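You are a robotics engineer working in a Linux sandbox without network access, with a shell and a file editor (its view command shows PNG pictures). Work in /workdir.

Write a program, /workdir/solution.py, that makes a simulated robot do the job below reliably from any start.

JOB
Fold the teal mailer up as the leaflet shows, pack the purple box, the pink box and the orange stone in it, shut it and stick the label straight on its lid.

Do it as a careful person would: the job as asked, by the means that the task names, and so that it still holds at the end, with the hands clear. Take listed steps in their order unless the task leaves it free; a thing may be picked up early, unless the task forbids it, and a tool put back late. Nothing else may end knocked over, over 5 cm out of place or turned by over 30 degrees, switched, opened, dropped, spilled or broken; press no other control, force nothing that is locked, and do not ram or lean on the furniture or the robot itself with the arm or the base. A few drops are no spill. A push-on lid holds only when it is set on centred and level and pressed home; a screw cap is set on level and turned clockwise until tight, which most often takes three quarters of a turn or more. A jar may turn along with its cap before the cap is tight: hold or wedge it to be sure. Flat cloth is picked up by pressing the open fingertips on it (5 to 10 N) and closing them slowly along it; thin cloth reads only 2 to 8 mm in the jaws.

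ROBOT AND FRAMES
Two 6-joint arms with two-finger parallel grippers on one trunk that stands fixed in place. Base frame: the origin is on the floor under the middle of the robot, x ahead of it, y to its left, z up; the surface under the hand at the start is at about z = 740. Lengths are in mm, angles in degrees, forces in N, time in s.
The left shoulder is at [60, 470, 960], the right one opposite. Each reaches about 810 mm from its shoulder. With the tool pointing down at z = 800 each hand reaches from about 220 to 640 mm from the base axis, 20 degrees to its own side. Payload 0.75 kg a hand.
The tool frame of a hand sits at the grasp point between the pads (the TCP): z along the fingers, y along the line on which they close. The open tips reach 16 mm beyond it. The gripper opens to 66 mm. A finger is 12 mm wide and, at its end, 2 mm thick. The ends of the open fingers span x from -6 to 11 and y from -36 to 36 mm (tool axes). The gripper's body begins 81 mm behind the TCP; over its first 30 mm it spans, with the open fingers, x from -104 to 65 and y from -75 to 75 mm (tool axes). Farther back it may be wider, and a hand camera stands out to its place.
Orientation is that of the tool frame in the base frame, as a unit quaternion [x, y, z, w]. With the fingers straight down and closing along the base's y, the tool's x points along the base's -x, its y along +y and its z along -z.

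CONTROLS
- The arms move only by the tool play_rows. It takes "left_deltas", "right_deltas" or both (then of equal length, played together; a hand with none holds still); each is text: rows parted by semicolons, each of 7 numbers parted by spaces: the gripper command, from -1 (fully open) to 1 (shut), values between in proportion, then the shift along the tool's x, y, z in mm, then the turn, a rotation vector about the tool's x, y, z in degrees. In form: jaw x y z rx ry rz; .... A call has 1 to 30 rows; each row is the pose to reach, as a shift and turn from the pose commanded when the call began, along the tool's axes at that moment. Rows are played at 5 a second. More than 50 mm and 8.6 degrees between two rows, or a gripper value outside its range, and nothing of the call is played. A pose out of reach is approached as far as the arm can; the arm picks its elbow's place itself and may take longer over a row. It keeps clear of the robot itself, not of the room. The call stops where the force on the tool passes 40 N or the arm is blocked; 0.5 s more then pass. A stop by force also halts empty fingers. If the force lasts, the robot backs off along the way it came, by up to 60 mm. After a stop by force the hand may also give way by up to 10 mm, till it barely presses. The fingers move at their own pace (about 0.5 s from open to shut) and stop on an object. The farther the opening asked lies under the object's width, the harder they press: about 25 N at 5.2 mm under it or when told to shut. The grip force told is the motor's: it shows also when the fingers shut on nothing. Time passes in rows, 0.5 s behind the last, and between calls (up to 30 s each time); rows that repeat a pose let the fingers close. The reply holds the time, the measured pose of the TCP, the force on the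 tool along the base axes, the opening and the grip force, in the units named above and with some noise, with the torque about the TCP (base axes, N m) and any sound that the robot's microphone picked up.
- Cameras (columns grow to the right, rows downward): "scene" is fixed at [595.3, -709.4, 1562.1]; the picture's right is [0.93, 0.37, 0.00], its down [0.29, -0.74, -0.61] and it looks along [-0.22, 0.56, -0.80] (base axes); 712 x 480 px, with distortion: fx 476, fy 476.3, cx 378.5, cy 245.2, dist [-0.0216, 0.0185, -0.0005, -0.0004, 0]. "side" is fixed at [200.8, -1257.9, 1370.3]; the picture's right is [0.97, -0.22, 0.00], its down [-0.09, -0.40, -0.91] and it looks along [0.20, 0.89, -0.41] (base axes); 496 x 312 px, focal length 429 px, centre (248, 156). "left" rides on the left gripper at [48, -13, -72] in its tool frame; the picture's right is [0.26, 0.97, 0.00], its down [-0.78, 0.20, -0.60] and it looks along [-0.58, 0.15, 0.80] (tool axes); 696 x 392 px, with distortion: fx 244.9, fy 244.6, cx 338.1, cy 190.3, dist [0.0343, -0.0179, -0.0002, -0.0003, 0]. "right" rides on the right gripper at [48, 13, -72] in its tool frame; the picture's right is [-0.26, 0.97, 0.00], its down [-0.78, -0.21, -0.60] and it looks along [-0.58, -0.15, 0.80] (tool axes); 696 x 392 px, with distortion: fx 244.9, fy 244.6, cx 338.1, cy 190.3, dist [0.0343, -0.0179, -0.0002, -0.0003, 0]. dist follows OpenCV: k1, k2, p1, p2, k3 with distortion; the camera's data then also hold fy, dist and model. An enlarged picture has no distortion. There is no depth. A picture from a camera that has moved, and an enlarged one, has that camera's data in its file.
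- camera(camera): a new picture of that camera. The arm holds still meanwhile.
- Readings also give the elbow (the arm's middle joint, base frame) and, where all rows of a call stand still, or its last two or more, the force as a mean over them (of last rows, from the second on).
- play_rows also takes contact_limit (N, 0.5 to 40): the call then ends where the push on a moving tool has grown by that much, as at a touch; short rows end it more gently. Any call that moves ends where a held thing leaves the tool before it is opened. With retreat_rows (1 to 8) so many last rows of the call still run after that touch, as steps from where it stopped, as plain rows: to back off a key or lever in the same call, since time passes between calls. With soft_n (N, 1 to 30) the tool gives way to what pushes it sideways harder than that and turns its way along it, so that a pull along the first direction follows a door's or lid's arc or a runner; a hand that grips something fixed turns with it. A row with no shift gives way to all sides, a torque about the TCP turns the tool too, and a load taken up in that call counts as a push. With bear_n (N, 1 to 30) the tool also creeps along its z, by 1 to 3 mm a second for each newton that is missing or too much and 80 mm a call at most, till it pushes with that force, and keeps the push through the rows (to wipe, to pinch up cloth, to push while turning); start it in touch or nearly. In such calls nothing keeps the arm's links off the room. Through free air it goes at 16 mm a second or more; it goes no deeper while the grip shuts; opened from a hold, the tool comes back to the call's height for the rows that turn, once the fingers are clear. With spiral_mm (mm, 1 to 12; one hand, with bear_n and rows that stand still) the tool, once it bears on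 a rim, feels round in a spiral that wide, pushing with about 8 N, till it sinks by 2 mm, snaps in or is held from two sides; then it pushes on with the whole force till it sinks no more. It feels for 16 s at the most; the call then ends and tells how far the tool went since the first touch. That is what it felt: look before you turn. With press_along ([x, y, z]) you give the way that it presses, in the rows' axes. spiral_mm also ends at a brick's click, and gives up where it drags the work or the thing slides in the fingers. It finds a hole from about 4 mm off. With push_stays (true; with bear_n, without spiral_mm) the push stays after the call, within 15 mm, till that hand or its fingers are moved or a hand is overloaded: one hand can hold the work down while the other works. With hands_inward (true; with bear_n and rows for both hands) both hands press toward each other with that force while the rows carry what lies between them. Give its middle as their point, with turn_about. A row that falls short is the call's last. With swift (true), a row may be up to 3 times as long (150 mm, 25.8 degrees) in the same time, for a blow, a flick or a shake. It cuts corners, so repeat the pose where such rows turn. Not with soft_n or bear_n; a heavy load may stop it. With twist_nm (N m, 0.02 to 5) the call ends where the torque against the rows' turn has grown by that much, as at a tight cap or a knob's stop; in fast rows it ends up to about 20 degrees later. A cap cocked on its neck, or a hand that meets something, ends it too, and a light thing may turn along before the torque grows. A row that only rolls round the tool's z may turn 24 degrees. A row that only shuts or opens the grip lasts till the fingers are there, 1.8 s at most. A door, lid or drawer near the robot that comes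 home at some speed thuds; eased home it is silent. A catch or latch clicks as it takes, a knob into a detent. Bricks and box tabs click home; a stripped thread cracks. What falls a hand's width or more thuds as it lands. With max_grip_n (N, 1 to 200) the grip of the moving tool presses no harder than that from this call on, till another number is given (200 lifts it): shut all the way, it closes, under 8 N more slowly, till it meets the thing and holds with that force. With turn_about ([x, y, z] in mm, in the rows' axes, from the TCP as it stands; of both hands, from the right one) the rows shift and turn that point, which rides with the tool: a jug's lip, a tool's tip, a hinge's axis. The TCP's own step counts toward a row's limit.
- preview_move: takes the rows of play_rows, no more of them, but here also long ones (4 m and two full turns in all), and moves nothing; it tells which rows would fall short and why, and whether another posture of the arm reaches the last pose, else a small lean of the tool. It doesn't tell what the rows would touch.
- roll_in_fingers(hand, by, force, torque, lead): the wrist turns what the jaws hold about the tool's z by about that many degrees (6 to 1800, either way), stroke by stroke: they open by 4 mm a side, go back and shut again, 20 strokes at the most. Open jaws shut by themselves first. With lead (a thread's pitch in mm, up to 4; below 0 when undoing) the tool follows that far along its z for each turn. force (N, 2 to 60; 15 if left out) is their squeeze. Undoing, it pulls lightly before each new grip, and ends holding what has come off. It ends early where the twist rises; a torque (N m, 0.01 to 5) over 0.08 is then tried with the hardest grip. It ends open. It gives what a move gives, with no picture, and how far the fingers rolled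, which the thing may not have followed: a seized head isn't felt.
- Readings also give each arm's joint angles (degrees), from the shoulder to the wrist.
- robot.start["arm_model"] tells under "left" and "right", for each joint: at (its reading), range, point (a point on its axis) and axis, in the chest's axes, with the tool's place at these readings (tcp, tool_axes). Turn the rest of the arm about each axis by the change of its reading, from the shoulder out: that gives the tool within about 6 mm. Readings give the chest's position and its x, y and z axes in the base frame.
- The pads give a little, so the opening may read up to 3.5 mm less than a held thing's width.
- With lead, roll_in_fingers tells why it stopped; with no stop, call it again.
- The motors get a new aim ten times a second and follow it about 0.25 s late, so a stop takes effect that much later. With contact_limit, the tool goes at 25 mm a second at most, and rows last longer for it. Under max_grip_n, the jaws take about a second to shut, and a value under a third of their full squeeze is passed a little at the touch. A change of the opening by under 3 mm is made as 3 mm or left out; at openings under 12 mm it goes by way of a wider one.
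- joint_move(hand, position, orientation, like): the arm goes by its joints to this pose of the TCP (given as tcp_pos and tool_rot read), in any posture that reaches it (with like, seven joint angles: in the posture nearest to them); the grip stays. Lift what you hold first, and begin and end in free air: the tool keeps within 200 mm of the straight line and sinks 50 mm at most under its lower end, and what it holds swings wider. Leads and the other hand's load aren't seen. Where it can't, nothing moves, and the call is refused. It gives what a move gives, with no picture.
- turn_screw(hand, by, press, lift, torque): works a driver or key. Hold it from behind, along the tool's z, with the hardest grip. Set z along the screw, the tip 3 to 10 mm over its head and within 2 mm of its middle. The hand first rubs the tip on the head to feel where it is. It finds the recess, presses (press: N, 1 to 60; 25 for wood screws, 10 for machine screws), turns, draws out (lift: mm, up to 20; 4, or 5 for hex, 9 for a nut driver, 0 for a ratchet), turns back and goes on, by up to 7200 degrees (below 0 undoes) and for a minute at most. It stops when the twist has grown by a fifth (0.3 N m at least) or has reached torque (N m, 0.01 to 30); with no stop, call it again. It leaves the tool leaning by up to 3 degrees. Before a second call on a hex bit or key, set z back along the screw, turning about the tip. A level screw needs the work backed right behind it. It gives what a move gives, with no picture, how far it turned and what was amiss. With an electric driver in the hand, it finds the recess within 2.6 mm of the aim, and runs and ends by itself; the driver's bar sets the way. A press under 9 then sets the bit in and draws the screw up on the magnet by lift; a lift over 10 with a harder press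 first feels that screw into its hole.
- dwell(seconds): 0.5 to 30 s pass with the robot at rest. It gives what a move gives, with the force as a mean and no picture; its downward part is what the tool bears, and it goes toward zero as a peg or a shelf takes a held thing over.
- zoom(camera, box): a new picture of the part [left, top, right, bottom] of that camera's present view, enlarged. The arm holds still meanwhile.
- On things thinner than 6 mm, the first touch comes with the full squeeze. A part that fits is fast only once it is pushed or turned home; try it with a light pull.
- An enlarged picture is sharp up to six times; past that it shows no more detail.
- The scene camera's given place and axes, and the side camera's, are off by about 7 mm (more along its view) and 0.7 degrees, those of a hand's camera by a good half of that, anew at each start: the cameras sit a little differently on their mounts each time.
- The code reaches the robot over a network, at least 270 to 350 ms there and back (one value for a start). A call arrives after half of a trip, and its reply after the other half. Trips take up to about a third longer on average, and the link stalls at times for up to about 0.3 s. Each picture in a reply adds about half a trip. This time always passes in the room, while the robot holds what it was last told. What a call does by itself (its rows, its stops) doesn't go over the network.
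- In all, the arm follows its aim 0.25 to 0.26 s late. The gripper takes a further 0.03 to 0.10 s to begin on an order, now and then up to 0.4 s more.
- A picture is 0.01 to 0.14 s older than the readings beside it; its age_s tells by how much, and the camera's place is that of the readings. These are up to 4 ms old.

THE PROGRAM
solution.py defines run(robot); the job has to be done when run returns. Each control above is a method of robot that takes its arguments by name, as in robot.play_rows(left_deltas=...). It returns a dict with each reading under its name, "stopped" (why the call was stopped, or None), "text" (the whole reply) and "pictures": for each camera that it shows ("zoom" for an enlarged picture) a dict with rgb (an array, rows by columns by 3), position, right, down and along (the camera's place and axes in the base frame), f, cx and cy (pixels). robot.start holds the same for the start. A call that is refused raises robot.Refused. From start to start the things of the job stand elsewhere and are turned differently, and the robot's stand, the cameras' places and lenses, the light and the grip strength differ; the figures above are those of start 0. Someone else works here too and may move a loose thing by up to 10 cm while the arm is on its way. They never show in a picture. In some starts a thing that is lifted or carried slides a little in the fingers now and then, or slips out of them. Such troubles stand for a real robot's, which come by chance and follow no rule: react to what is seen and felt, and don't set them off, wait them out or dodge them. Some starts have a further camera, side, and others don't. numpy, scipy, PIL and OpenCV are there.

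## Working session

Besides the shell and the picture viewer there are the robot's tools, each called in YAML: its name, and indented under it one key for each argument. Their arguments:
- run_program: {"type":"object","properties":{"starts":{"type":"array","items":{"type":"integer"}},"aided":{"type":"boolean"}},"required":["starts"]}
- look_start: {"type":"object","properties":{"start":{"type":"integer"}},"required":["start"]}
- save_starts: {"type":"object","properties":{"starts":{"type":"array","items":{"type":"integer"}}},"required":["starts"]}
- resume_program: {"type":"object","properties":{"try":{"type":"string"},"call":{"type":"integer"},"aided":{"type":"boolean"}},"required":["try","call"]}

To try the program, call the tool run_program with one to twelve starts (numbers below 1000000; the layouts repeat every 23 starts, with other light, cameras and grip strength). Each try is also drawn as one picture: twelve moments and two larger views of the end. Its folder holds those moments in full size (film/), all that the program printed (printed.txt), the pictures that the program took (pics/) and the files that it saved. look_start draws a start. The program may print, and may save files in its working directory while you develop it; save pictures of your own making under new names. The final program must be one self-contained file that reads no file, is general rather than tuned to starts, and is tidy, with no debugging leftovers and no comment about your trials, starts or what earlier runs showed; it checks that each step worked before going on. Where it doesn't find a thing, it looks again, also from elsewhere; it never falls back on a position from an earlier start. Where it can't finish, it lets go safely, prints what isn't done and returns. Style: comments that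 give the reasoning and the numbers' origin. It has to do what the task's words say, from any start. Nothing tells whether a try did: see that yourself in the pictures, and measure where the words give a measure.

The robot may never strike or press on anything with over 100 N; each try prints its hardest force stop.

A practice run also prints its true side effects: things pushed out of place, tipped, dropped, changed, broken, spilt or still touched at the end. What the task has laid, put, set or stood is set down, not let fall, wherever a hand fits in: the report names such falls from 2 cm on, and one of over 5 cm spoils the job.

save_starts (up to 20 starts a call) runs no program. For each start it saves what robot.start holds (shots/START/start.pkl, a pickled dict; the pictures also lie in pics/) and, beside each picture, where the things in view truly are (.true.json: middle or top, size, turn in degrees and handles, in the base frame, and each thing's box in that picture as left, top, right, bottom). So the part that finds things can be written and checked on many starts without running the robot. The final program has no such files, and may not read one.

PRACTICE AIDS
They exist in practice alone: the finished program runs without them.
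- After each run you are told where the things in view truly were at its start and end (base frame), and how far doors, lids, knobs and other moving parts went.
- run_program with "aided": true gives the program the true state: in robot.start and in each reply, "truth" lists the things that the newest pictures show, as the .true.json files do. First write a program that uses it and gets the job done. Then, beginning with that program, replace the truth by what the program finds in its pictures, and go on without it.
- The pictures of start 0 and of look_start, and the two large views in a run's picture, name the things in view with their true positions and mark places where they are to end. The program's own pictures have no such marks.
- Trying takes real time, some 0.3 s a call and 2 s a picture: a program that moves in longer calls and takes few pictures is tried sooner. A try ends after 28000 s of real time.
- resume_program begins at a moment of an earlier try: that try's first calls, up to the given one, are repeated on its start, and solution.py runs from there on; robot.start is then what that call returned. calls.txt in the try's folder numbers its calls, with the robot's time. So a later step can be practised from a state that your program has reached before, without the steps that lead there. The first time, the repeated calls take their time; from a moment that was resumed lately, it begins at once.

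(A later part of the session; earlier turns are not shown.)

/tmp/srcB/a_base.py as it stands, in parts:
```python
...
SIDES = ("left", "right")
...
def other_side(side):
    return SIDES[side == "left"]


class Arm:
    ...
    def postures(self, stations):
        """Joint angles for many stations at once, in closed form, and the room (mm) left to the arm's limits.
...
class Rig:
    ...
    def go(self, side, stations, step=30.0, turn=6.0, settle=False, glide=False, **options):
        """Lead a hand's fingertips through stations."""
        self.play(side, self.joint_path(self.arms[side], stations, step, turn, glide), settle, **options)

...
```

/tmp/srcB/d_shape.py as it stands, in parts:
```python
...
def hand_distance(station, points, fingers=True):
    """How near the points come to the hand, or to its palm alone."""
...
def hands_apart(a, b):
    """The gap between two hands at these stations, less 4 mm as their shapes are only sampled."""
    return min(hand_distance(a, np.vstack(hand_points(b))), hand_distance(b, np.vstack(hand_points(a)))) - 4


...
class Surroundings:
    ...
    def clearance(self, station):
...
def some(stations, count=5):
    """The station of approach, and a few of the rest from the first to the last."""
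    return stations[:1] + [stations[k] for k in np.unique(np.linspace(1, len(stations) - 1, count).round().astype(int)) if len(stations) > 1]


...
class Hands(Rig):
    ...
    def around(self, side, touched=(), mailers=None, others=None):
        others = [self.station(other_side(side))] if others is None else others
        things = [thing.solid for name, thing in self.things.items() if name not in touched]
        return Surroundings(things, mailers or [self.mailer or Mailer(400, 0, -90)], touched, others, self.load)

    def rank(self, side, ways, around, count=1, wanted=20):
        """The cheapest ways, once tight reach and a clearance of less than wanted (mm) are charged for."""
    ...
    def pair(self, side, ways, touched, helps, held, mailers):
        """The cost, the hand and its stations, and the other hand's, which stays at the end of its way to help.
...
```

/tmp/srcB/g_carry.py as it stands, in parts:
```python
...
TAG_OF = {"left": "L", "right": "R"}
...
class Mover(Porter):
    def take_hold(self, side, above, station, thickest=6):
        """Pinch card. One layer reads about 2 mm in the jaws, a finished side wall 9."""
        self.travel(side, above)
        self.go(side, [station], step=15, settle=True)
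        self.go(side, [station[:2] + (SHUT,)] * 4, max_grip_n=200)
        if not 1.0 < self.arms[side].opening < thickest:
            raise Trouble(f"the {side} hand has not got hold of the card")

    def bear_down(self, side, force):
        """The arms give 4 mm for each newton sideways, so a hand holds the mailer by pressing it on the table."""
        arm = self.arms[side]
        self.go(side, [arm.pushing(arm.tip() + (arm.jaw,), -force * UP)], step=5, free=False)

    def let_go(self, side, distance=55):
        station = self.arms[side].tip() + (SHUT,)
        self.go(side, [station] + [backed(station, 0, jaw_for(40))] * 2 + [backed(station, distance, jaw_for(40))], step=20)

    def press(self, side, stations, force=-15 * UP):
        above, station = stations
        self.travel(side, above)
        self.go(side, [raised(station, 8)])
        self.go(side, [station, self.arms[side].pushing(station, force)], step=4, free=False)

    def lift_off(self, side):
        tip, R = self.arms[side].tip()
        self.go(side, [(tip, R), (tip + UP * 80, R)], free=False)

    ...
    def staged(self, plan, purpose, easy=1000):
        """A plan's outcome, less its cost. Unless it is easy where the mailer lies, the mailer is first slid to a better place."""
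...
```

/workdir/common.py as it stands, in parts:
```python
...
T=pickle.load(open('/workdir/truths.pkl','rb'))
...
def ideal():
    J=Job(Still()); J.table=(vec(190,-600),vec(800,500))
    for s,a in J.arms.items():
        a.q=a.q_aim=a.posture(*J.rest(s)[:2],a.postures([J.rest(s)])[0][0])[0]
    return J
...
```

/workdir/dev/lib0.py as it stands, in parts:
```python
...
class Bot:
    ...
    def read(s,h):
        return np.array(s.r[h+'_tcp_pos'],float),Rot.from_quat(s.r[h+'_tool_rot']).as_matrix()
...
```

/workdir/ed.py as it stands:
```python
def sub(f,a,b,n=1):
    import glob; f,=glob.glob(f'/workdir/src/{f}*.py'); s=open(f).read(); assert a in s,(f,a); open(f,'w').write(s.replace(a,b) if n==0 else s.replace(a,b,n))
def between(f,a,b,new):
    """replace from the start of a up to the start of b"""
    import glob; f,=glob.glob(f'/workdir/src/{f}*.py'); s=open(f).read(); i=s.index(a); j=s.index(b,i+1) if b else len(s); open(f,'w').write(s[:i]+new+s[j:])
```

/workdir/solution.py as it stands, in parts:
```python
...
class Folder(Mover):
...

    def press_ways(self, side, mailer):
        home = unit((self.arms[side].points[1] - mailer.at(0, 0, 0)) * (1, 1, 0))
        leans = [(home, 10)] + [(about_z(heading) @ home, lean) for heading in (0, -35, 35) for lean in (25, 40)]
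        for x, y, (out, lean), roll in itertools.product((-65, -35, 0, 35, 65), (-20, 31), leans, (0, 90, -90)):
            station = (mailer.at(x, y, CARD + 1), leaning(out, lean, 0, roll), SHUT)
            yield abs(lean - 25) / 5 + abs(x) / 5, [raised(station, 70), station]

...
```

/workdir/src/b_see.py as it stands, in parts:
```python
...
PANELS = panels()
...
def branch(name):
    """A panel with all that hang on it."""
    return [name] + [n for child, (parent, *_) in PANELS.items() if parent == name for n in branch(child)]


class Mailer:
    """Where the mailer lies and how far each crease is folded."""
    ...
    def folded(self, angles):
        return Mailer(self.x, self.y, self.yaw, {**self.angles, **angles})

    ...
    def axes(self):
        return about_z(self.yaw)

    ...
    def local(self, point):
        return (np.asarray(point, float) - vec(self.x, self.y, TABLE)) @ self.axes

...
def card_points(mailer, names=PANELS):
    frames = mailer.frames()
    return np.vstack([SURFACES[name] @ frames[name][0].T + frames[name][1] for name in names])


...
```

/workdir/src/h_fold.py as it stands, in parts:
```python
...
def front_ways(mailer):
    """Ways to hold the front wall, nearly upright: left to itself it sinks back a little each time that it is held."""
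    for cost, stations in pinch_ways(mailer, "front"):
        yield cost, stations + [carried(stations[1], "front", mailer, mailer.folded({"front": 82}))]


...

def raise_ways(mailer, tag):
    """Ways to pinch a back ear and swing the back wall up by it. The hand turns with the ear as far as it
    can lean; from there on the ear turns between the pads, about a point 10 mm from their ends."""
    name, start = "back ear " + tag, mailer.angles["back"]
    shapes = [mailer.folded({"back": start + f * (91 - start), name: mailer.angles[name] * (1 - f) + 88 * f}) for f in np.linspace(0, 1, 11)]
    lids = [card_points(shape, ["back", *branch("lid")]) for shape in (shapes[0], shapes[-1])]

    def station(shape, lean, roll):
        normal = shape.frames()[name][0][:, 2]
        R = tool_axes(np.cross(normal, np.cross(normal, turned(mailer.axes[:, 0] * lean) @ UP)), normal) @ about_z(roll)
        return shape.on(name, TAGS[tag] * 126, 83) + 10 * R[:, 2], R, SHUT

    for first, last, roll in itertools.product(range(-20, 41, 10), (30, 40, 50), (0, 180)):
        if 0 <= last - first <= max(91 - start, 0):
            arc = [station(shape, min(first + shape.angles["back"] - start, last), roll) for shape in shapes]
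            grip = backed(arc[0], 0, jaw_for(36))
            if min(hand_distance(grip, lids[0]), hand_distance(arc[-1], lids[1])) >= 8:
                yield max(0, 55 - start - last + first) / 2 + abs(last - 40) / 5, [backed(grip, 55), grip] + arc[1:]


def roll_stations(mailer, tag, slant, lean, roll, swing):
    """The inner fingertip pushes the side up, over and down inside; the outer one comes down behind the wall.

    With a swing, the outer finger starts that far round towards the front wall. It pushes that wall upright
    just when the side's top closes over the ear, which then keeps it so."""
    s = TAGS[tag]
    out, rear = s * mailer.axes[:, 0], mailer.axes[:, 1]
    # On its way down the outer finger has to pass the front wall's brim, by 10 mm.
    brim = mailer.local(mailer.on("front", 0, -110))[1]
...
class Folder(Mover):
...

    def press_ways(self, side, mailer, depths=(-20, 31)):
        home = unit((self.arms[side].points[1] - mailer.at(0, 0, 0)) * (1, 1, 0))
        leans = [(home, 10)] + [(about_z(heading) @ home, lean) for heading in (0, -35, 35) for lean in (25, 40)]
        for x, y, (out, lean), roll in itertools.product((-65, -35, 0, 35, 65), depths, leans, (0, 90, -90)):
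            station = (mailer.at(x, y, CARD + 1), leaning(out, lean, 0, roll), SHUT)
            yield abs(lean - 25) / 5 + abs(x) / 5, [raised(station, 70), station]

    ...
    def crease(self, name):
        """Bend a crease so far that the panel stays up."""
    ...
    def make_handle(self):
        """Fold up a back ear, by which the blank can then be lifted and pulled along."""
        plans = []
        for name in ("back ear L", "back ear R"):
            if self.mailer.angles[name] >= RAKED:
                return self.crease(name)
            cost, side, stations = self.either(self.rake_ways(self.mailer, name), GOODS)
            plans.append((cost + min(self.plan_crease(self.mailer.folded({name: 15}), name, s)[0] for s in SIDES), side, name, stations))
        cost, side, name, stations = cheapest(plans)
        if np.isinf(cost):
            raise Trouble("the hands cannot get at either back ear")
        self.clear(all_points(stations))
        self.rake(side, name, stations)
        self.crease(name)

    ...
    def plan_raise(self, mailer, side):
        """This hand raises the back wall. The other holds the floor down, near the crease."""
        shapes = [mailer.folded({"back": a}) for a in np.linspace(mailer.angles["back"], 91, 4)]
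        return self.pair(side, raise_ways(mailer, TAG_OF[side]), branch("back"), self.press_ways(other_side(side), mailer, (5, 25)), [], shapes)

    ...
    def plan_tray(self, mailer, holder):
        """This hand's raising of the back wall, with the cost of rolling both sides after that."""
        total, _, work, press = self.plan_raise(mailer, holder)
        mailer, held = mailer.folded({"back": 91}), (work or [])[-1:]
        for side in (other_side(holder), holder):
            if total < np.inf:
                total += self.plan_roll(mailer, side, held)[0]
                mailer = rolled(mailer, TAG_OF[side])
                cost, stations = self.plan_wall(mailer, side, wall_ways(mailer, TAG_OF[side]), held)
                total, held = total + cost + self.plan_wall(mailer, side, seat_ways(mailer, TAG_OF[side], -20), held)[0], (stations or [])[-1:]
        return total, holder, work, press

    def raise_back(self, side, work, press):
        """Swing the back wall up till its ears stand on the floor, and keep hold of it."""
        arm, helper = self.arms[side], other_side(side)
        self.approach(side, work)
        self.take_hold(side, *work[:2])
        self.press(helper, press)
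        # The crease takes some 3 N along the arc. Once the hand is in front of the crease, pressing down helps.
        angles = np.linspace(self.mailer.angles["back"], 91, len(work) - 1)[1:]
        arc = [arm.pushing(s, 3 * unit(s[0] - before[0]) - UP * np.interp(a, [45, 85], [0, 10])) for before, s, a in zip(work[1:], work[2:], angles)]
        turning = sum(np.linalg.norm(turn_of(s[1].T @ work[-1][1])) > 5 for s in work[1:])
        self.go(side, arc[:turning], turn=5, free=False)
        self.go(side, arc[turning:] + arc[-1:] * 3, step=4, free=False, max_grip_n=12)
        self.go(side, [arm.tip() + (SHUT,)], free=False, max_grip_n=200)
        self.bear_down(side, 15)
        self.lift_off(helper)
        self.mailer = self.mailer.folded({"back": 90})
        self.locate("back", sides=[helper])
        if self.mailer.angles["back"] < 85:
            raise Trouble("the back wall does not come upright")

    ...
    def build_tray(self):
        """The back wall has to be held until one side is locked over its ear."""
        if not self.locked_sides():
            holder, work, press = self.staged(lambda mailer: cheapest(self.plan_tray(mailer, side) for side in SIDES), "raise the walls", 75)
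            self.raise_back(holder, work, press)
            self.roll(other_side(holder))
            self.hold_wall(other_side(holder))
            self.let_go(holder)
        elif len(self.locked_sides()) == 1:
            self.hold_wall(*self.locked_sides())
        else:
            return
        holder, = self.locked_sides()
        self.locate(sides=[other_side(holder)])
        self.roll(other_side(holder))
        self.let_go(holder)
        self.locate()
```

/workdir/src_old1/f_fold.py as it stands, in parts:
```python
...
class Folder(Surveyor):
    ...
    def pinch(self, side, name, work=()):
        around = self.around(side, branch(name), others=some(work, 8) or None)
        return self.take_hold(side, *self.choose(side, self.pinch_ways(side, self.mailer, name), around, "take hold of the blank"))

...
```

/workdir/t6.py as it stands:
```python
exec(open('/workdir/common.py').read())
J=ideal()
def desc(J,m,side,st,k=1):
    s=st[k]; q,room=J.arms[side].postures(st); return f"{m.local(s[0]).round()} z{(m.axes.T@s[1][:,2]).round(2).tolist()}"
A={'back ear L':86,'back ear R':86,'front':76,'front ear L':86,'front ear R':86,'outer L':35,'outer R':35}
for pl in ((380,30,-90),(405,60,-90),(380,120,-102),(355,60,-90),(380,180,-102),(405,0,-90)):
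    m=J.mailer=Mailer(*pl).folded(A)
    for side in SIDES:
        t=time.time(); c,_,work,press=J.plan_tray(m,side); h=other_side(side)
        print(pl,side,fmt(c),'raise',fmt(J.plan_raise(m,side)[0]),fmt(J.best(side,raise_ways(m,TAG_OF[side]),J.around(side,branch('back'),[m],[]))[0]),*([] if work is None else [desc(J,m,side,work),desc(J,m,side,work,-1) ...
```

```bash
cd /workdir && cat > /tmp/t.py <<'E'
exec(open('/workdir/common.py').read())
J=ideal()
print(PANELS['back ear R'][3],PANELS['front ear R'][3])
A={'back ear L':86,'back ear R':86,'front':76,'front ear L':86,'front ear R':86,'outer L':35,'outer R':35}
m=J.mailer=Mailer(380,30,-90).folded(A)
import inspect
src=open('/workdir/src/h_fold.py').read(); src=src[src.index('def raise_ways'):src.index('def roll_stations')]
side='left'
for spot in ((126,83),(120,88),(120,94),(115,90),(115,95)):
  exec(src.replace('126, 83','%d, %d'%spot))
  print(spot)
  for fr in (76,88):
    m=m.folded({'front':fr})
    W=list(raise_ways(m,TAG_OF[side]))
    ar=J.around(side,branch('back'),[m],[])
    for c,st in W[:8]:
        q,room=J.arms[side].postures(st)
        print(fr,round(c),room.min().round(),[round(ar.clearance(s)) for s in some(st)], m.local(st[1][0]).round(), (m.axes.T@st[1][1][:,2]).round(2),m.local(st[-1][0]).round(),(m.axes.T@st[-1][1][:,2]).round(2))
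E
python3 /tmp/t.py | cut -c1-130 | awk 'NR<22 || /^\(/ || / 0\.6 -0\.8\]$/ || / 0\.5 -0\.9\]$/' | head -70
```

```text
[[ 91.   55. ]
 [135.   55. ]
 [139.5  59. ]
 [139.5  93. ]
 [114.  108. ]
 [ 91.  108.5]] [[  91.   -55. ]
 [ 135.   -55. ]
 [ 139.5  -59. ]
 [ 139.5  -93. ]
 [ 114.  -108. ]
 [  91.  -108.5]]
(126, 83)
76 4 8.0 [51, 21, 23, 22, 19, -1] [-92.  80.  28.] [ 0.1 -0.3 -0.9] [-91.  21.  23.] [ 0.   0.5 -0.9]
76 0 8.0 [51, 21, 23, 22, 11, -1] [-92.  80.  28.] [ 0.1 -0.3 -0.9] [-91.  23.  24.] [ 0.   0.6 -0.8]
76 2 8.0 [51, 21, 23, 22, 8, -3] [-92.  80.  28.] [ 0.1 -0.3 -0.9] [-91.  24.  25.] [ 0.   0.8 -0.6]
76 2 4.0 [59, 21, 26, 24, 0, -4] [-92.  80.  28.] [ 0.1 -0.3 -0.9] [-91.  24.  25.] [ 0.   0.8 -0.6]
76 10 42.0 [49, 21, 22, 22, 19, -1] [-92.  81.  28.] [ 0.1 -0.2 -1. ] [-91.  21.  23.] [ 0.   0.5 -0.9]
76 2 42.0 [49, 21, 22, 17, 11, -1] [-92.  81.  28.] [ 0.1 -0.2 -1. ] [-91.  23.  24.] [ 0.   0.6 -0.8]
76 2 42.0 [49, 21, 22, 17, 2, -3] [-92.  81.  28.] [ 0.1 -0.2 -1. ] [-91.  24.  25.] [ 0.   0.8 -0.6]
76 2 39.0 [53, 23, 28, 12, -8, -4] [-92.  81.  28.] [ 0.1 -0.2 -1. ] [-91.  24.  25.] [ 0.   0.8 -0.6]
88 4 8.0 [51, 21, 23, 22, 19, -2] [-92.  80.  28.] [ 0.1 -0.3 -0.9] [-91.  21.  23.] [ 0.   0.5 -0.9]
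88 0 8.0 [51, 21, 23, 22, 12, -2] [-92.  80.  28.] [ 0.1 -0.3 -0.9] [-91.  23.  24.] [ 0.   0.6 -0.8]
88 10 42.0 [49, 21, 22, 22, 19, -2] [-92.  81.  28.] [ 0.1 -0.2 -1. ] [-91.  21.  23.] [ 0.   0.5 -0.9]
88 2 42.0 [49, 21, 22, 17, 12, -2] [-92.  81.  28.] [ 0.1 -0.2 -1. ] [-91.  23.  24.] [ 0.   0.6 -0.8]
(120, 88)
76 4 4.0 [50, 26, 22, 23, 22, 5] [-91.  85.  22.] [ 0.1 -0.3 -0.9] [-91.  27.  28.] [ 0.   0.5 -0.9]
76 0 4.0 [50, 26, 22, 23, 13, -1] [-91.  85.  22.] [ 0.1 -0.3 -0.9] [-91.  28.  29.] [ 0.   0.6 -0.8]
76 10 39.0 [46, 25, 24, 21, 22, 5] [-91.  86.  22.] [ 0.1 -0.2 -1. ] [-91.  27.  28.] [ 0.   0.5 -0.9]
76 2 39.0 [46, 25, 24, 12, 13, -1] [-91.  86.  22.] [ 0.1 -0.2 -1. ] [-91.  28.  29.] [ 0.   0.6 -0.8]
88 4 4.0 [50, 26, 22, 23, 22, 5] [-91.  85.  22.] [ 0.1 -0.3 -0.9] [-91.  27.  28.] [ 0.   0.5 -0.9]
88 0 4.0 [50, 26, 22, 23, 17, -1] [-91.  85.  22.] [ 0.1 -0.3 -0.9] [-91.  28.  29.] [ 0.   0.6 -0.8]
88 10 39.0 [46, 25, 24, 22, 22, 5] [-91.  86.  22.] [ 0.1 -0.2 -1. ] [-91.  27.  28.] [ 0.   0.5 -0.9]
88 2 39.0 [46, 25, 24, 17, 17, -1] [-91.  86.  22.] [ 0.1 -0.2 -1. ] [-91.  28.  29.] [ 0.   0.6 -0.8]
(120, 94)
76 4 -3.0 [54, 32, 27, 25, 23, 9] [-91.  91.  22.] [ 0.1 -0.3 -0.9] [-91.  27.  34.] [ 0.   0.5 -0.9]
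76 0 -3.0 [54, 32, 27, 25, 15, 3] [-91.  91.  22.] [ 0.1 -0.3 -0.9] [-91.  28.  35.] [ 0.   0.6 -0.8]
76 10 34.0 [50, 31, 27, 23, 23, 9] [-91.  92.  22.] [ 0.1 -0.2 -1. ] [-91.  27.  34.] [ 0.   0.5 -0.9]
76 2 34.0 [50, 31, 27, 13, 15, 3] [-91.  92.  22.] [ 0.1 -0.2 -1. ] [-91.  28.  35.] [ 0.   0.6 -0.8]
88 4 -3.0 [54, 32, 27, 25, 23, 9] [-91.  91.  22.] [ 0.1 -0.3 -0.9] [-91.  27.  34.] [ 0.   0.5 -0.9]
88 0 -3.0 [54, 32, 27, 25, 19, 4] [-91.  91.  22.] [ 0.1 -0.3 -0.9] [-91.  28.  35.] [ 0.   0.6 -0.8]
88 10 34.0 [50, 31, 27, 23, 23, 9] [-91.  92.  22.] [ 0.1 -0.2 -1. ] [-91.  27.  34.] [ 0.   0.5 -0.9]
88 2 34.0 [50, 31, 27, 18, 19, 4] [-91.  92.  22.] [ 0.1 -0.2 -1. ] [-91.  28.  35.] [ 0.   0.6 -0.8]
(115, 90)
76 0 2.0 [50, 28, 23, 21, 9, 2] [-91.  87.  17.] [ 0.1 -0.3 -0.9] [-91.  33.  31.] [ 0.   0.6 -0.8]
76 2 38.0 [45, 26, 23, 7, 9, 2] [-91.  88.  17.] [ 0.1 -0.2 -1. ] [-91.  33.  31.] [ 0.   0.6 -0.8]
76 8 56.0 [42, 23, 11, 0, 9, 2] [-91.  90.  16.] [ 0.1 -0.  -1. ] [-91.  33.  31.] [ 0.   0.6 -0.8]
88 0 2.0 [50, 28, 23, 21, 15, 4] [-91.  87.  17.] [ 0.1 -0.3 -0.9] [-91.  33.  31.] [ 0.   0.6 -0.8]
88 2 38.0 [45, 26, 23, 13, 15, 4] [-91.  88.  17.] [ 0.1 -0.2 -1. ] [-91.  33.  31.] [ 0.   0.6 -0.8]
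88 8 56.0 [42, 23, 15, 6, 15, 4] [-91.  90.  16.] [ 0.1 -0.  -1. ] [-91.  33.  31.] [ 0.   0.6 -0.8]
(115, 95)
76 0 -6.0 [52, 33, 26, 24, 11, 7] [-91.  92.  17.] [ 0.1 -0.3 -0.9] [-91.  33.  36.] [ 0.   0.6 -0.8]
76 2 34.0 [50, 31, 25, 8, 11, 7] [-91.  93.  17.] [ 0.1 -0.2 -1. ] [-91.  33.  36.] [ 0.   0.6 -0.8]
76 8 54.0 [47, 26, 11, 0, 11, 7] [-91.  95.  16.] [ 0.1 -0.  -1. ] [-91.  33.  36.] [ 0.   0.6 -0.8]
88 0 -6.0 [52, 33, 26, 24, 17, 8] [-91.  92.  17.] [ 0.1 -0.3 -0.9] [-91.  33.  36.] [ 0.   0.6 -0.8]
88 2 34.0 [50, 31, 25, 13, 17, 8] [-91.  93.  17.] [ 0.1 -0.2 -1. ] [-91.  33.  36.] [ 0.   0.6 -0.8]
88 8 54.0 [47, 26, 15, 7, 17, 8] [-91.  95.  16.] [ 0.1 -0.  -1. ] [-91.  33.  36.] [ 0.   0.6 -0.8]
```

```bash
cd /workdir && cat > /tmp/e.py <<'E'
from ed import *
sub('h_','''    lids = [card_points(shape, ["back", *branch("lid")]) for shape in (shapes[0], shapes[-1])]
''','''    lids = [card_points(shape, ["back", *branch("lid")]) for shape in (shapes[0], shapes[-1])]
    front_ear = card_points(mailer, ["front ear " + tag])
''')
sub('h_','TAGS[tag] * 126, 83)','TAGS[tag] * 118, 94)')
sub('h_','(30, 40, 50), (0, 180)):\n        if 0 <=','(30, 35, 40, 45), (0, 180)):\n        if 0 <=')
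sub('h_','''            if min(hand_distance(grip, lids[0]), hand_distance(arc[-1], lids[1])) >= 8:
                yield max(0, 55 - start - last + first) / 2 + abs(last - 40) / 5,''','''            # At the end the hand leans in the gap between the upright lid and the front ear.
            if min(hand_distance(grip, lids[0]), hand_distance(arc[-1], lids[1]), hand_distance(arc[-1], front_ear) + 5) >= 8:
                yield max(0, 55 - start - last + first) / 2,''')
sub('h_','''        return self.pair(side, raise_ways(mailer, TAG_OF[side]), branch("back"), self.press_ways(other_side(side), mailer, (5, 25)), [], shapes)''',
'''        return self.pair(side, raise_ways(mailer, TAG_OF[side]), [*branch("back"), "front ear " + TAG_OF[side]],
                         self.press_ways(other_side(side), mailer, (5, 25)), [], shapes)''')
E
PYTHONPATH=. python3 /tmp/e.py; python3 t6.py
```

```text
(380, 30, -90) left   -- raise   --   34 1.6
(380, 30, -90) right   -- raise   --   39 1.5
(405, 60, -90) left   -- raise   --   34 1.5
(405, 60, -90) right   -- raise   --   -- 1.0
(380, 120, -102) left   -- raise   --   44 1.3
(380, 120, -102) right   -- raise   --   -- 1.0
(355, 60, -90) left   -- raise   --   29 1.5
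(355, 60, -90) right   -- raise   --   39 1.4
(380, 180, -102) left   -- raise   --   -- 1.0
(380, 180, -102) right   -- raise   --   -- 0.9
(405, 0, -90) left   -- raise   --   39 1.2
(405, 0, -90) right   -- raise   --   39 1.1
```

```bash
cd /workdir && cat > /tmp/t.py <<'E'
exec(open('/workdir/common.py').read())
J=ideal()
A={'back ear L':86,'back ear R':86,'front':76,'front ear L':86,'front ear R':86,'outer L':35,'outer R':35}
m=J.mailer=Mailer(380,30,-90).folded(A)
shapes=[m.folded({"back": a}) for a in np.linspace(0, 91, 4)]
for side in SIDES:
    h=other_side(side)
    W=J.rank(side,raise_ways(m,TAG_OF[side]),J.around(side,[*branch('back'),'front ear '+TAG_OF[side]],[m],[]),20)
    H=J.rank(h,J.press_ways(h,m,(5,25)),J.around(h,[],shapes,[]),300)
    print(side,len(W),len(H))
    for c,st in W[:5]: print(' W',round(c),m.local(st[1][0]).round(),(m.axes.T@st[1][1][:,2]).round(2),(m.axes.T@st[-1][1][:,2]).round(2),(m.axes.T@st[-1][1][:,0]).round(2))
    for c,st in H[:14]: print(' H',round(c),m.local(st[1][0]).round(),(m.axes.T@st[1][1][:,2]).round(2),(m.axes.T@st[1][1][:,0]).round(2),[round(min(hands_apart(a,b) for a in some(w) for b in st)) for _,w in W[:5]])
E
python3 /tmp/t.py
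```

```text
left 4 6
 W 19 [-91.  92.  20.] [ 0.1 -0.2 -1. ] [ 0.   0.6 -0.8] [0.  0.8 0.6]
 W 19 [-91.  92.  20.] [ 0.1 -0.2 -1. ] [ 0.   0.6 -0.8] [0.  0.8 0.6]
 W 24 [-91.  94.  19.] [ 0.1 -0.  -1. ] [ 0.   0.6 -0.8] [0.  0.8 0.6]
 W 58 [-91.  94.  19.] [ 0.1 -0.  -1. ] [ 0.   0.6 -0.8] [0.  0.8 0.6]
 H 20 [0. 5. 4.] [-0.2  0.4 -0.9] [-0.3  0.8  0.4] [-20, -21, -20, -21]
 H 30 [-35.   5.   4.] [-0.2  0.4 -0.9] [-0.3  0.8  0.4] [-34, -33, -34, -37]
 H 33 [35.  5.  4.] [-0.2  0.4 -0.9] [-0.3  0.8  0.4] [-13, -13, -13, -13]
 H 51 [35.  5.  4.] [-0.2  0.4 -0.9] [0.9 0.4 0. ] [-27, -23, -27, -23]
 H 56 [-65.   5.   4.] [-0.2  0.4 -0.9] [-0.3  0.8  0.4] [-36, -34, -36, -31]
 H 82 [-65.   5.   4.] [-0.2  0.4 -0.9] [0.9 0.4 0. ] [-34, -35, -36, -36]
right 2 7
 W 24 [91. 94. 19.] [-0.1  0.  -1. ] [-0.   0.6 -0.8] [-0.   0.8  0.6]
 W 58 [91. 94. 19.] [-0.1  0.  -1. ] [-0.   0.6 -0.8] [-0.   0.8  0.6]
 H 23 [0. 5. 4.] [ 0.1  0.4 -0.9] [0.3 0.9 0.4] [-18, -20]
 H 30 [-35.   5.   4.] [ 0.1  0.4 -0.9] [0.3 0.9 0.4] [-15, -15]
 H 33 [35.  5.  4.] [ 0.1  0.4 -0.9] [0.3 0.9 0.4] [-35, -34]
 H 35 [65.  5.  4.] [ 0.1  0.4 -0.9] [0.3 0.9 0.4] [-33, -33]
 H 50 [-35.   5.   4.] [ 0.1  0.4 -0.9] [ 0.9 -0.3 -0. ] [-6, -5]
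 H 54 [35.  5.  4.] [ 0.1  0.4 -0.9] [ 0.9 -0.3 -0. ] [-31, -31]
 H 58 [65.  5.  4.] [ 0.1  0.4 -0.9] [ 0.9 -0.3 -0. ] [-34, -34]
```

```bash
cd /workdir && cat > /tmp/e.py <<'E'
from ed import *
sub('h_','''        """This hand raises the back wall. The other holds the floor down, near the crease."""''','''        """This hand raises the back wall. The other holds the front wall, so that the blank stays where it is."""''')
sub('h_','''[*branch("back"), "front ear " + TAG_OF[side]],
                         self.press_ways(other_side(side), mailer, (5, 25)), [], shapes)''','''[*branch("back"), "front ear " + TAG_OF[side]],
                         front_ways(mailer), ["front"], shapes)''')
sub('h_','def press_ways(self, side, mailer, depths=(-20, 31)):','def press_ways(self, side, mailer):')
sub('h_','(-65, -35, 0, 35, 65), depths, leans','(-65, -35, 0, 35, 65), (-20, 31), leans')
sub('h_','''        total, _, work, press = self.plan_raise(mailer, holder)''','''        total, _, work, pinch = self.plan_raise(mailer, holder)''')
sub('h_','return total, holder, work, press','return total, holder, work, pinch')
sub('h_','def raise_back(self, side, work, press):','def raise_back(self, side, work, pinch):')
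sub('h_','''        self.take_hold(side, *work[:2])
        self.press(helper, press)
''','''        self.take_hold(helper, *pinch[:2])
        self.go(helper, pinch[2:], free=False)
        self.bear_down(helper, 10)
        self.take_hold(side, *work[:2])
''')
sub('h_','''        self.bear_down(side, 15)
        self.lift_off(helper)''','''        self.bear_down(side, 15)
        self.let_go(helper)''')
sub('h_','holder, work, press = self.staged(','holder, work, pinch = self.staged(')
sub('h_','self.raise_back(holder, work, press)','self.raise_back(holder, work, pinch)')
E
PYTHONPATH=. python3 /tmp/e.py; python3 t6.py; cat x.py; cat src/z_dev.py | head -120
```

```text
(380, 30, -90) left   66 raise   35   34 [-91.  92.  20.] z[0.07, -0.17, -0.98] [-91.  30.  34.] z[0.02, 0.57, -0.82] [ 60. -62.  40.] z[-0.26, 0.23, -0.94] roll    5 1.6
(380, 30, -90) right   72 raise   40   39 [91. 94. 19.] z[-0.07, 0.0, -1.0] [91. 30. 34.] z[-0.02, 0.57, -0.82] [-60. -62.  40.] z[0.26, 0.23, -0.94] roll    7 1.6
(405, 60, -90) left   60 raise   25   34 [-91.  92.  20.] z[0.07, -0.17, -0.98] [-91.  30.  34.] z[0.02, 0.57, -0.82] [ 28. -62.  40.] z[-0.5, 0.21, -0.84] roll    3 1.4
(405, 60, -90) right   -- raise   --   -- 0.9
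(380, 120, -102) left   -- raise   22   44 [-91.  91.  20.] z[0.07, -0.34, -0.94] [-91.  30.  34.] z[0.02, 0.57, -0.82] [ 28. -62.  40.] z[-0.5, 0.21, -0.84] roll    8 1.3
(380, 120, -102) right   -- raise   --   -- 1.0
(355, 60, -90) left   60 raise   19   29 [-91.  91.  20.] z[0.07, -0.34, -0.94] [-91.  30.  34.] z[0.02, 0.57, -0.82] [ 60. -62.  40.] z[-0.26, 0.23, -0.94] roll    6 1.5
(355, 60, -90) right   78 raise   41   39 [91. 94. 19.] z[-0.07, 0.0, -1.0] [91. 30. 34.] z[-0.02, 0.57, -0.82] [-60. -62.  40.] z[0.26, 0.23, -0.94] roll    8 1.4
(380, 180, -102) left   -- raise   --   -- 1.0
(380, 180, -102) right   -- raise   --   -- 1.0
(405, 0, -90) left   71 raise   40   39 [-91.  94.  19.] z[0.07, -0.0, -1.0] [-91.  30.  34.] z[0.02, 0.57, -0.82] [ 60. -62.  40.] z[-0.26, 0.23, -0.94] roll    6 1.6
(405, 0, -90) right   71 raise   40   39 [91. 94. 19.] z[-0.07, 0.0, -1.0] [91. 30. 34.] z[-0.02, 0.57, -0.82] [-60. -62.  40.] z[0.26, 0.23, -0.94] roll    6 1.5
def run(robot): dev(robot, most=2, trace='sweep roll')


# ---------------------------------------------------------------- development only
import pickle, os, sys, time, traceback
np.set_printoptions(precision=1, suppress=True, linewidth=220)
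LOG = open('log.txt', 'a', buffering=1)
def log(*a): print(*a, file=LOG)
TN={'front':'front wall','back':'back wall','lid':'lid','flap':'tuck flap'}
for t,w in (('L','left'),('R','right')):
    TN.update({f'front ear {t}':f'{w} front ear',f'back ear {t}':f'{w} back ear',f'outer {t}':f'{w} outer wall',f'top {t}':f'{w} wall top',f'inner {t}':f'{w} inner wall',f'wing {t}':f'{w} lid wing'})
SHORT={k:''.join(w[0] for w in k.split()) if ' ' in k else k[:2] for k in TN}
WATCH=set(); TRACE=set(); PREVIEW=set()
def hook(cls,name):
    def deco(f):
        old=getattr(cls,name) if isinstance(cls,type) else globals()[name]
        new=lambda *a,**k: f(old,*a,**k)
        if isinstance(cls,type): setattr(cls,name,new)
        else: globals()[name]=new
    return deco
@hook(Rig,'call')
def _(old,J,name,**k):
    if name=='play_rows' and PREVIEW&{f.name for f in traceback.extract_stack()}:
        p=J.robot.preview_move(**{a:b for a,b in k.items() if 'deltas' in a}); J.n+=1; log('  preview',J.n,p['text'][:400])
    r=old(J,name,**k); J.n=getattr(J,'n',0)+1
    if 'out of reach' in r['text']: log('  reach:',r['text'][:300],{s:(a.q.round(),a.q_aim.round()) for s,a in J.arms.items()})
    if r.get('stopped') or r.get('heard') or 'out of reach' in r['text']: log('  !',J.n,r.get('stopped'),r.get('heard'),'reach'*('out of reach' in r['text']))
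    if 'truth' in r:
        J.truth=getattr(J,'truth',{})
        for t in r['truth']: J.truth[t['name'].replace('teal mailer ','')]=dict(t,n=J.n)
    return r
def keep(v): return dict({k:getattr(v,k) for k in ('p','R','f','centre','dist','readings')},png=cv2.imencode('.png',v.rgb)[1],white=getattr(v,'white',1.0))
@hook(View,'balance')
def _(old,v,w): v.white=w; old(v,w)
def dump(J,tag,**k):
    if 'DRY' in globals(): return
    os.makedirs('v',exist_ok=True); pickle.dump(dict(_pack(k),truth=getattr(J,'truth',None),n=J.n),open(f'v/{J.n:04d}_{tag}.pkl','wb'))
def _pack(v):
    if isinstance(v,View): return keep(v)
    if type(v).__name__ in globals() and isinstance(globals()[type(v).__name__],type) and type(v).__module__==_pack.__module__: return ('__obj',type(v).__name__,_pack(v.__dict__))
    if isinstance(v,dict): return {k:_pack(x) for k,x in v.items()}
    if type(v) in (list,tuple): return type(v)(_pack(x) for x in v)
    return v
def START0(): return dict(pickle.load(open('/workdir/shots/22/start.pkl','rb')))
def _unpack(v):
    if type(v) is tuple and len(v)==3 and isinstance(v[0],str) and v[0]=='__obj':
        o=globals()[v[1]].__new__(globals()[v[1]]); o.__dict__.update(_unpack(v[2])); return o
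    if isinstance(v,dict) and 'png' in v:
        w=View(dict(rgb=cv2.imdecode(v['png'],1),position=v['p'],right=v['R'][:,0],down=v['R'][:,1],along=v['R'][:,2],f=v['f'][0],fy=v['f'][1],cx=v['centre'][0]+.5,cy=v['centre'][1]+.5,dist=v['dist']),v['white']); w.readings=v['readings']; w.fingers=w.readings and finger_mask(Arm(w.readings[0],START0()),w); return w
    if isinstance(v,dict): return {k:_unpack(x) for k,x in v.items()}
    if type(v) in (list,tuple): return type(v)(_unpack(x) for x in v)
    return v
def save(J,name):
    pickle.dump(_pack({k:v for k,v in J.__dict__.items() if k not in ('robot','reply')}),open(f'ck_{name}.pkl','wb'))
def restore(robot,path):
    J=Job(robot); fresh=J.arms; J.__dict__.update(_unpack(pickle.load(open('/workdir/runs/'+path,'rb'))))
    for s,a in J.arms.items(): a.__dict__.update({k:v for k,v in fresh[s].__dict__.items() if k not in a.__dict__})
    return J
def pose(m): return f'({m.x:.0f},{m.y:.0f},{m.yaw:.0f})'
def shape(J):
    T=getattr(J,'truth',{}); out=[]
    for k,a in J.mailer.angles.items():
        t=T.get(TN[k]); t=t['now'] if t and 'now' in t and t['n']>=J.n-6 else None
        if abs(a-J.__dict__.setdefault('told',{}).get(k,0))>3 or (t is not None and abs(t-a)>4): out.append(f"{SHORT[k]}{a:.0f}"+(f"/{t:.0f}" if t is not None else '')); J.told[k]=a
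    return ' '.join(out)
def off(J):
    t=getattr(J,'truth',{}).get('teal mailer')
    return f"e({J.mailer.x-t['centre'][0]:.1f},{J.mailer.y-t['centre'][1]:.1f},{wrap(J.mailer.yaw-t['yaw']):.1f})" if t else ''
def snap(J,tag='',centre=None,size=200):
    if 'DRY' in globals(): return
    if not hasattr(J,'scene0'): w=View(J.call('camera',camera='scene')['pictures']['scene']); J.scene0=(w.p,w.R,w.f,w.centre)
    p,R,f,c=J.scene0; q=((J.mailer.at(0,20,50) if centre is None else centre)-p)@R; u=q[:2]/q[2]*f+c; h=size*f[0]/q[2]
    reply=J.reply; r=J.call('zoom',camera='scene',box=[int(v) for v in (max(0,u[0]-h),max(0,u[1]-h*.7),min(712,u[0]+h),min(480,u[1]+h*.7))]); J.reply=reply
    os.makedirs('s',exist_ok=True); cv2.imwrite(f's/{J.n:04d}_{tag}.png',np.asarray(r['pictures']['zoom']['rgb'])[...,::-1])
def note(J,side,tag):
    a=J.arms[side]; t,R=a.tip(); m=J.mailer
    A,B=sorted((m.local(t+s*R[:,1]*a.opening/2) for s in (1,-1)),key=lambda p:-np.hypot(*p[:2]))
    log('   ',J.n,tag,side[0],'A',A,'B',B,'lag',m.axes.T@(t-a.aim()[0]),'F',(m.axes.T@a.force).round(),'o',a.opening,J.reply.get(side+'_gripper_force'))
SPLIT=set()
def true_tray(J):
    t=getattr(J,'truth',{}).get('teal mailer')
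    return f"tray{J.mailer.local(vec(*t['centre']))[:2].round()}{wrap(t['yaw']-J.mailer.yaw):.1f}" if t and t['n']==J.n else ''
@hook(Rig,'go')
def _(old,J,side,stations,*a,**k):
    fr=sys._getframe(2); name=fr.f_code.co_name; tag=f'{name}{fr.f_lineno-fr.f_code.co_firstlineno}'
    for part in [[s] for s in stations] if tag in SPLIT else [stations]:
        try: old(J,side,part,*a,**k)
        finally:
            if name in WATCH or name in TRACE: note(J,side,tag)
        if name in WATCH: snap(J,tag); T=getattr(J,'truth',{}); log('        ',true_tray(J),*[f"{SHORT[k]}{T[v]['now']:.0f}" for k,v in TN.items() if v in T and T[v]['n']==J.n and abs(T[v].get('now',0))>3])
FITS=[]; PLAYS=[]
@hook(Rig,'play')
def _(old,J,side,path,settle=False,from_reading=False,free=True,**k):
    a=J.arms[side]; rec=dict(side=side,free=free,fr=from_reading,q0=a.q.copy(),aim0=a.q_aim.copy(),cmd0=a.q_command.copy(),path=np.array([p[0] for p in path]),extra=a.extra_lead.copy(),load=bool(J.load))
    old(J,side,path,False,from_reading,free,**k)
    if 'DRY' not in globals():
        PLAYS.append(dict(rec,n=J.n,q=a.q.copy(),aim=a.q_aim.copy(),cmd=a.q_command.copy(),lag=a.tip()[0]-a.aim()[0],force=a.force,settle=settle,error=a.error.copy(),way=a.way.copy()))
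        if len(PLAYS)%10==0: pickle.dump(PLAYS,open('plays.pkl','wb'))
    if settle and np.linalg.norm(a.tip()[0]-a.aim()[0])>1.2: J.play(side,path[-1:],from_reading=True)
@hook(None,'fit_mailer')
def _(old,m,views,loose,*a):
    r=old(m,views,loose,*a)
    if loose: FITS.append((m,views,r[2]['good'],r[2]['share']))
    return r
@hook(Surveyor,'locate')
def _(old,J,*creases,**k):
    FITS.clear(); before=J.mailer
    try: old(J,*creases,**k)
    finally:
        if FITS:
            log('   ',J.n,'loc',pose(J.mailer),f'd{np.hypot(before.x-J.mailer.x,before.y-J.mailer.y):.0f}',off(J),' '.join(f'{g}:{s:.2f}' for _,_,g,s in FITS),shape(J))
            dump(J,'loc',before=before,after=J.mailer,views=FITS[0][1],creases=creases)
@hook(Surveyor,'take_stock')
def _(old,J,views):
    r=old(J,views); T=getattr(J,'truth',{}); dump(J,'stock',views=views,mailer=J.mailer)
    log('   ',J.n,'stock',pose(J.mailer),off(J),np.array(J.table).ravel().round(),r,*[f"{n[:4]}{(t.middle-T[n]['centre'])[:2].round()}" if n in T else f'{n[:4]}{t.middle[:2].round()}' for n,t in J.things.items() if n!='feeder']); return r
@hook(Porter,'recognise')
def _(old,J,view,name):
    before=J.things[name]; r=old(J,view,name); t=getattr(J,'truth',{}).get(name); th=J.things[name]; dump(J,'rec',view=view,name=name,before=before)
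    if 'DRY' not in globals(): log('   ',J.n,'rec',name,r and round(r),t and ((th.middle-t['centre']).round(1),round(wrap(th.yaw-t['yaw']-90*('stone' in name),180),1)))
    return r
```

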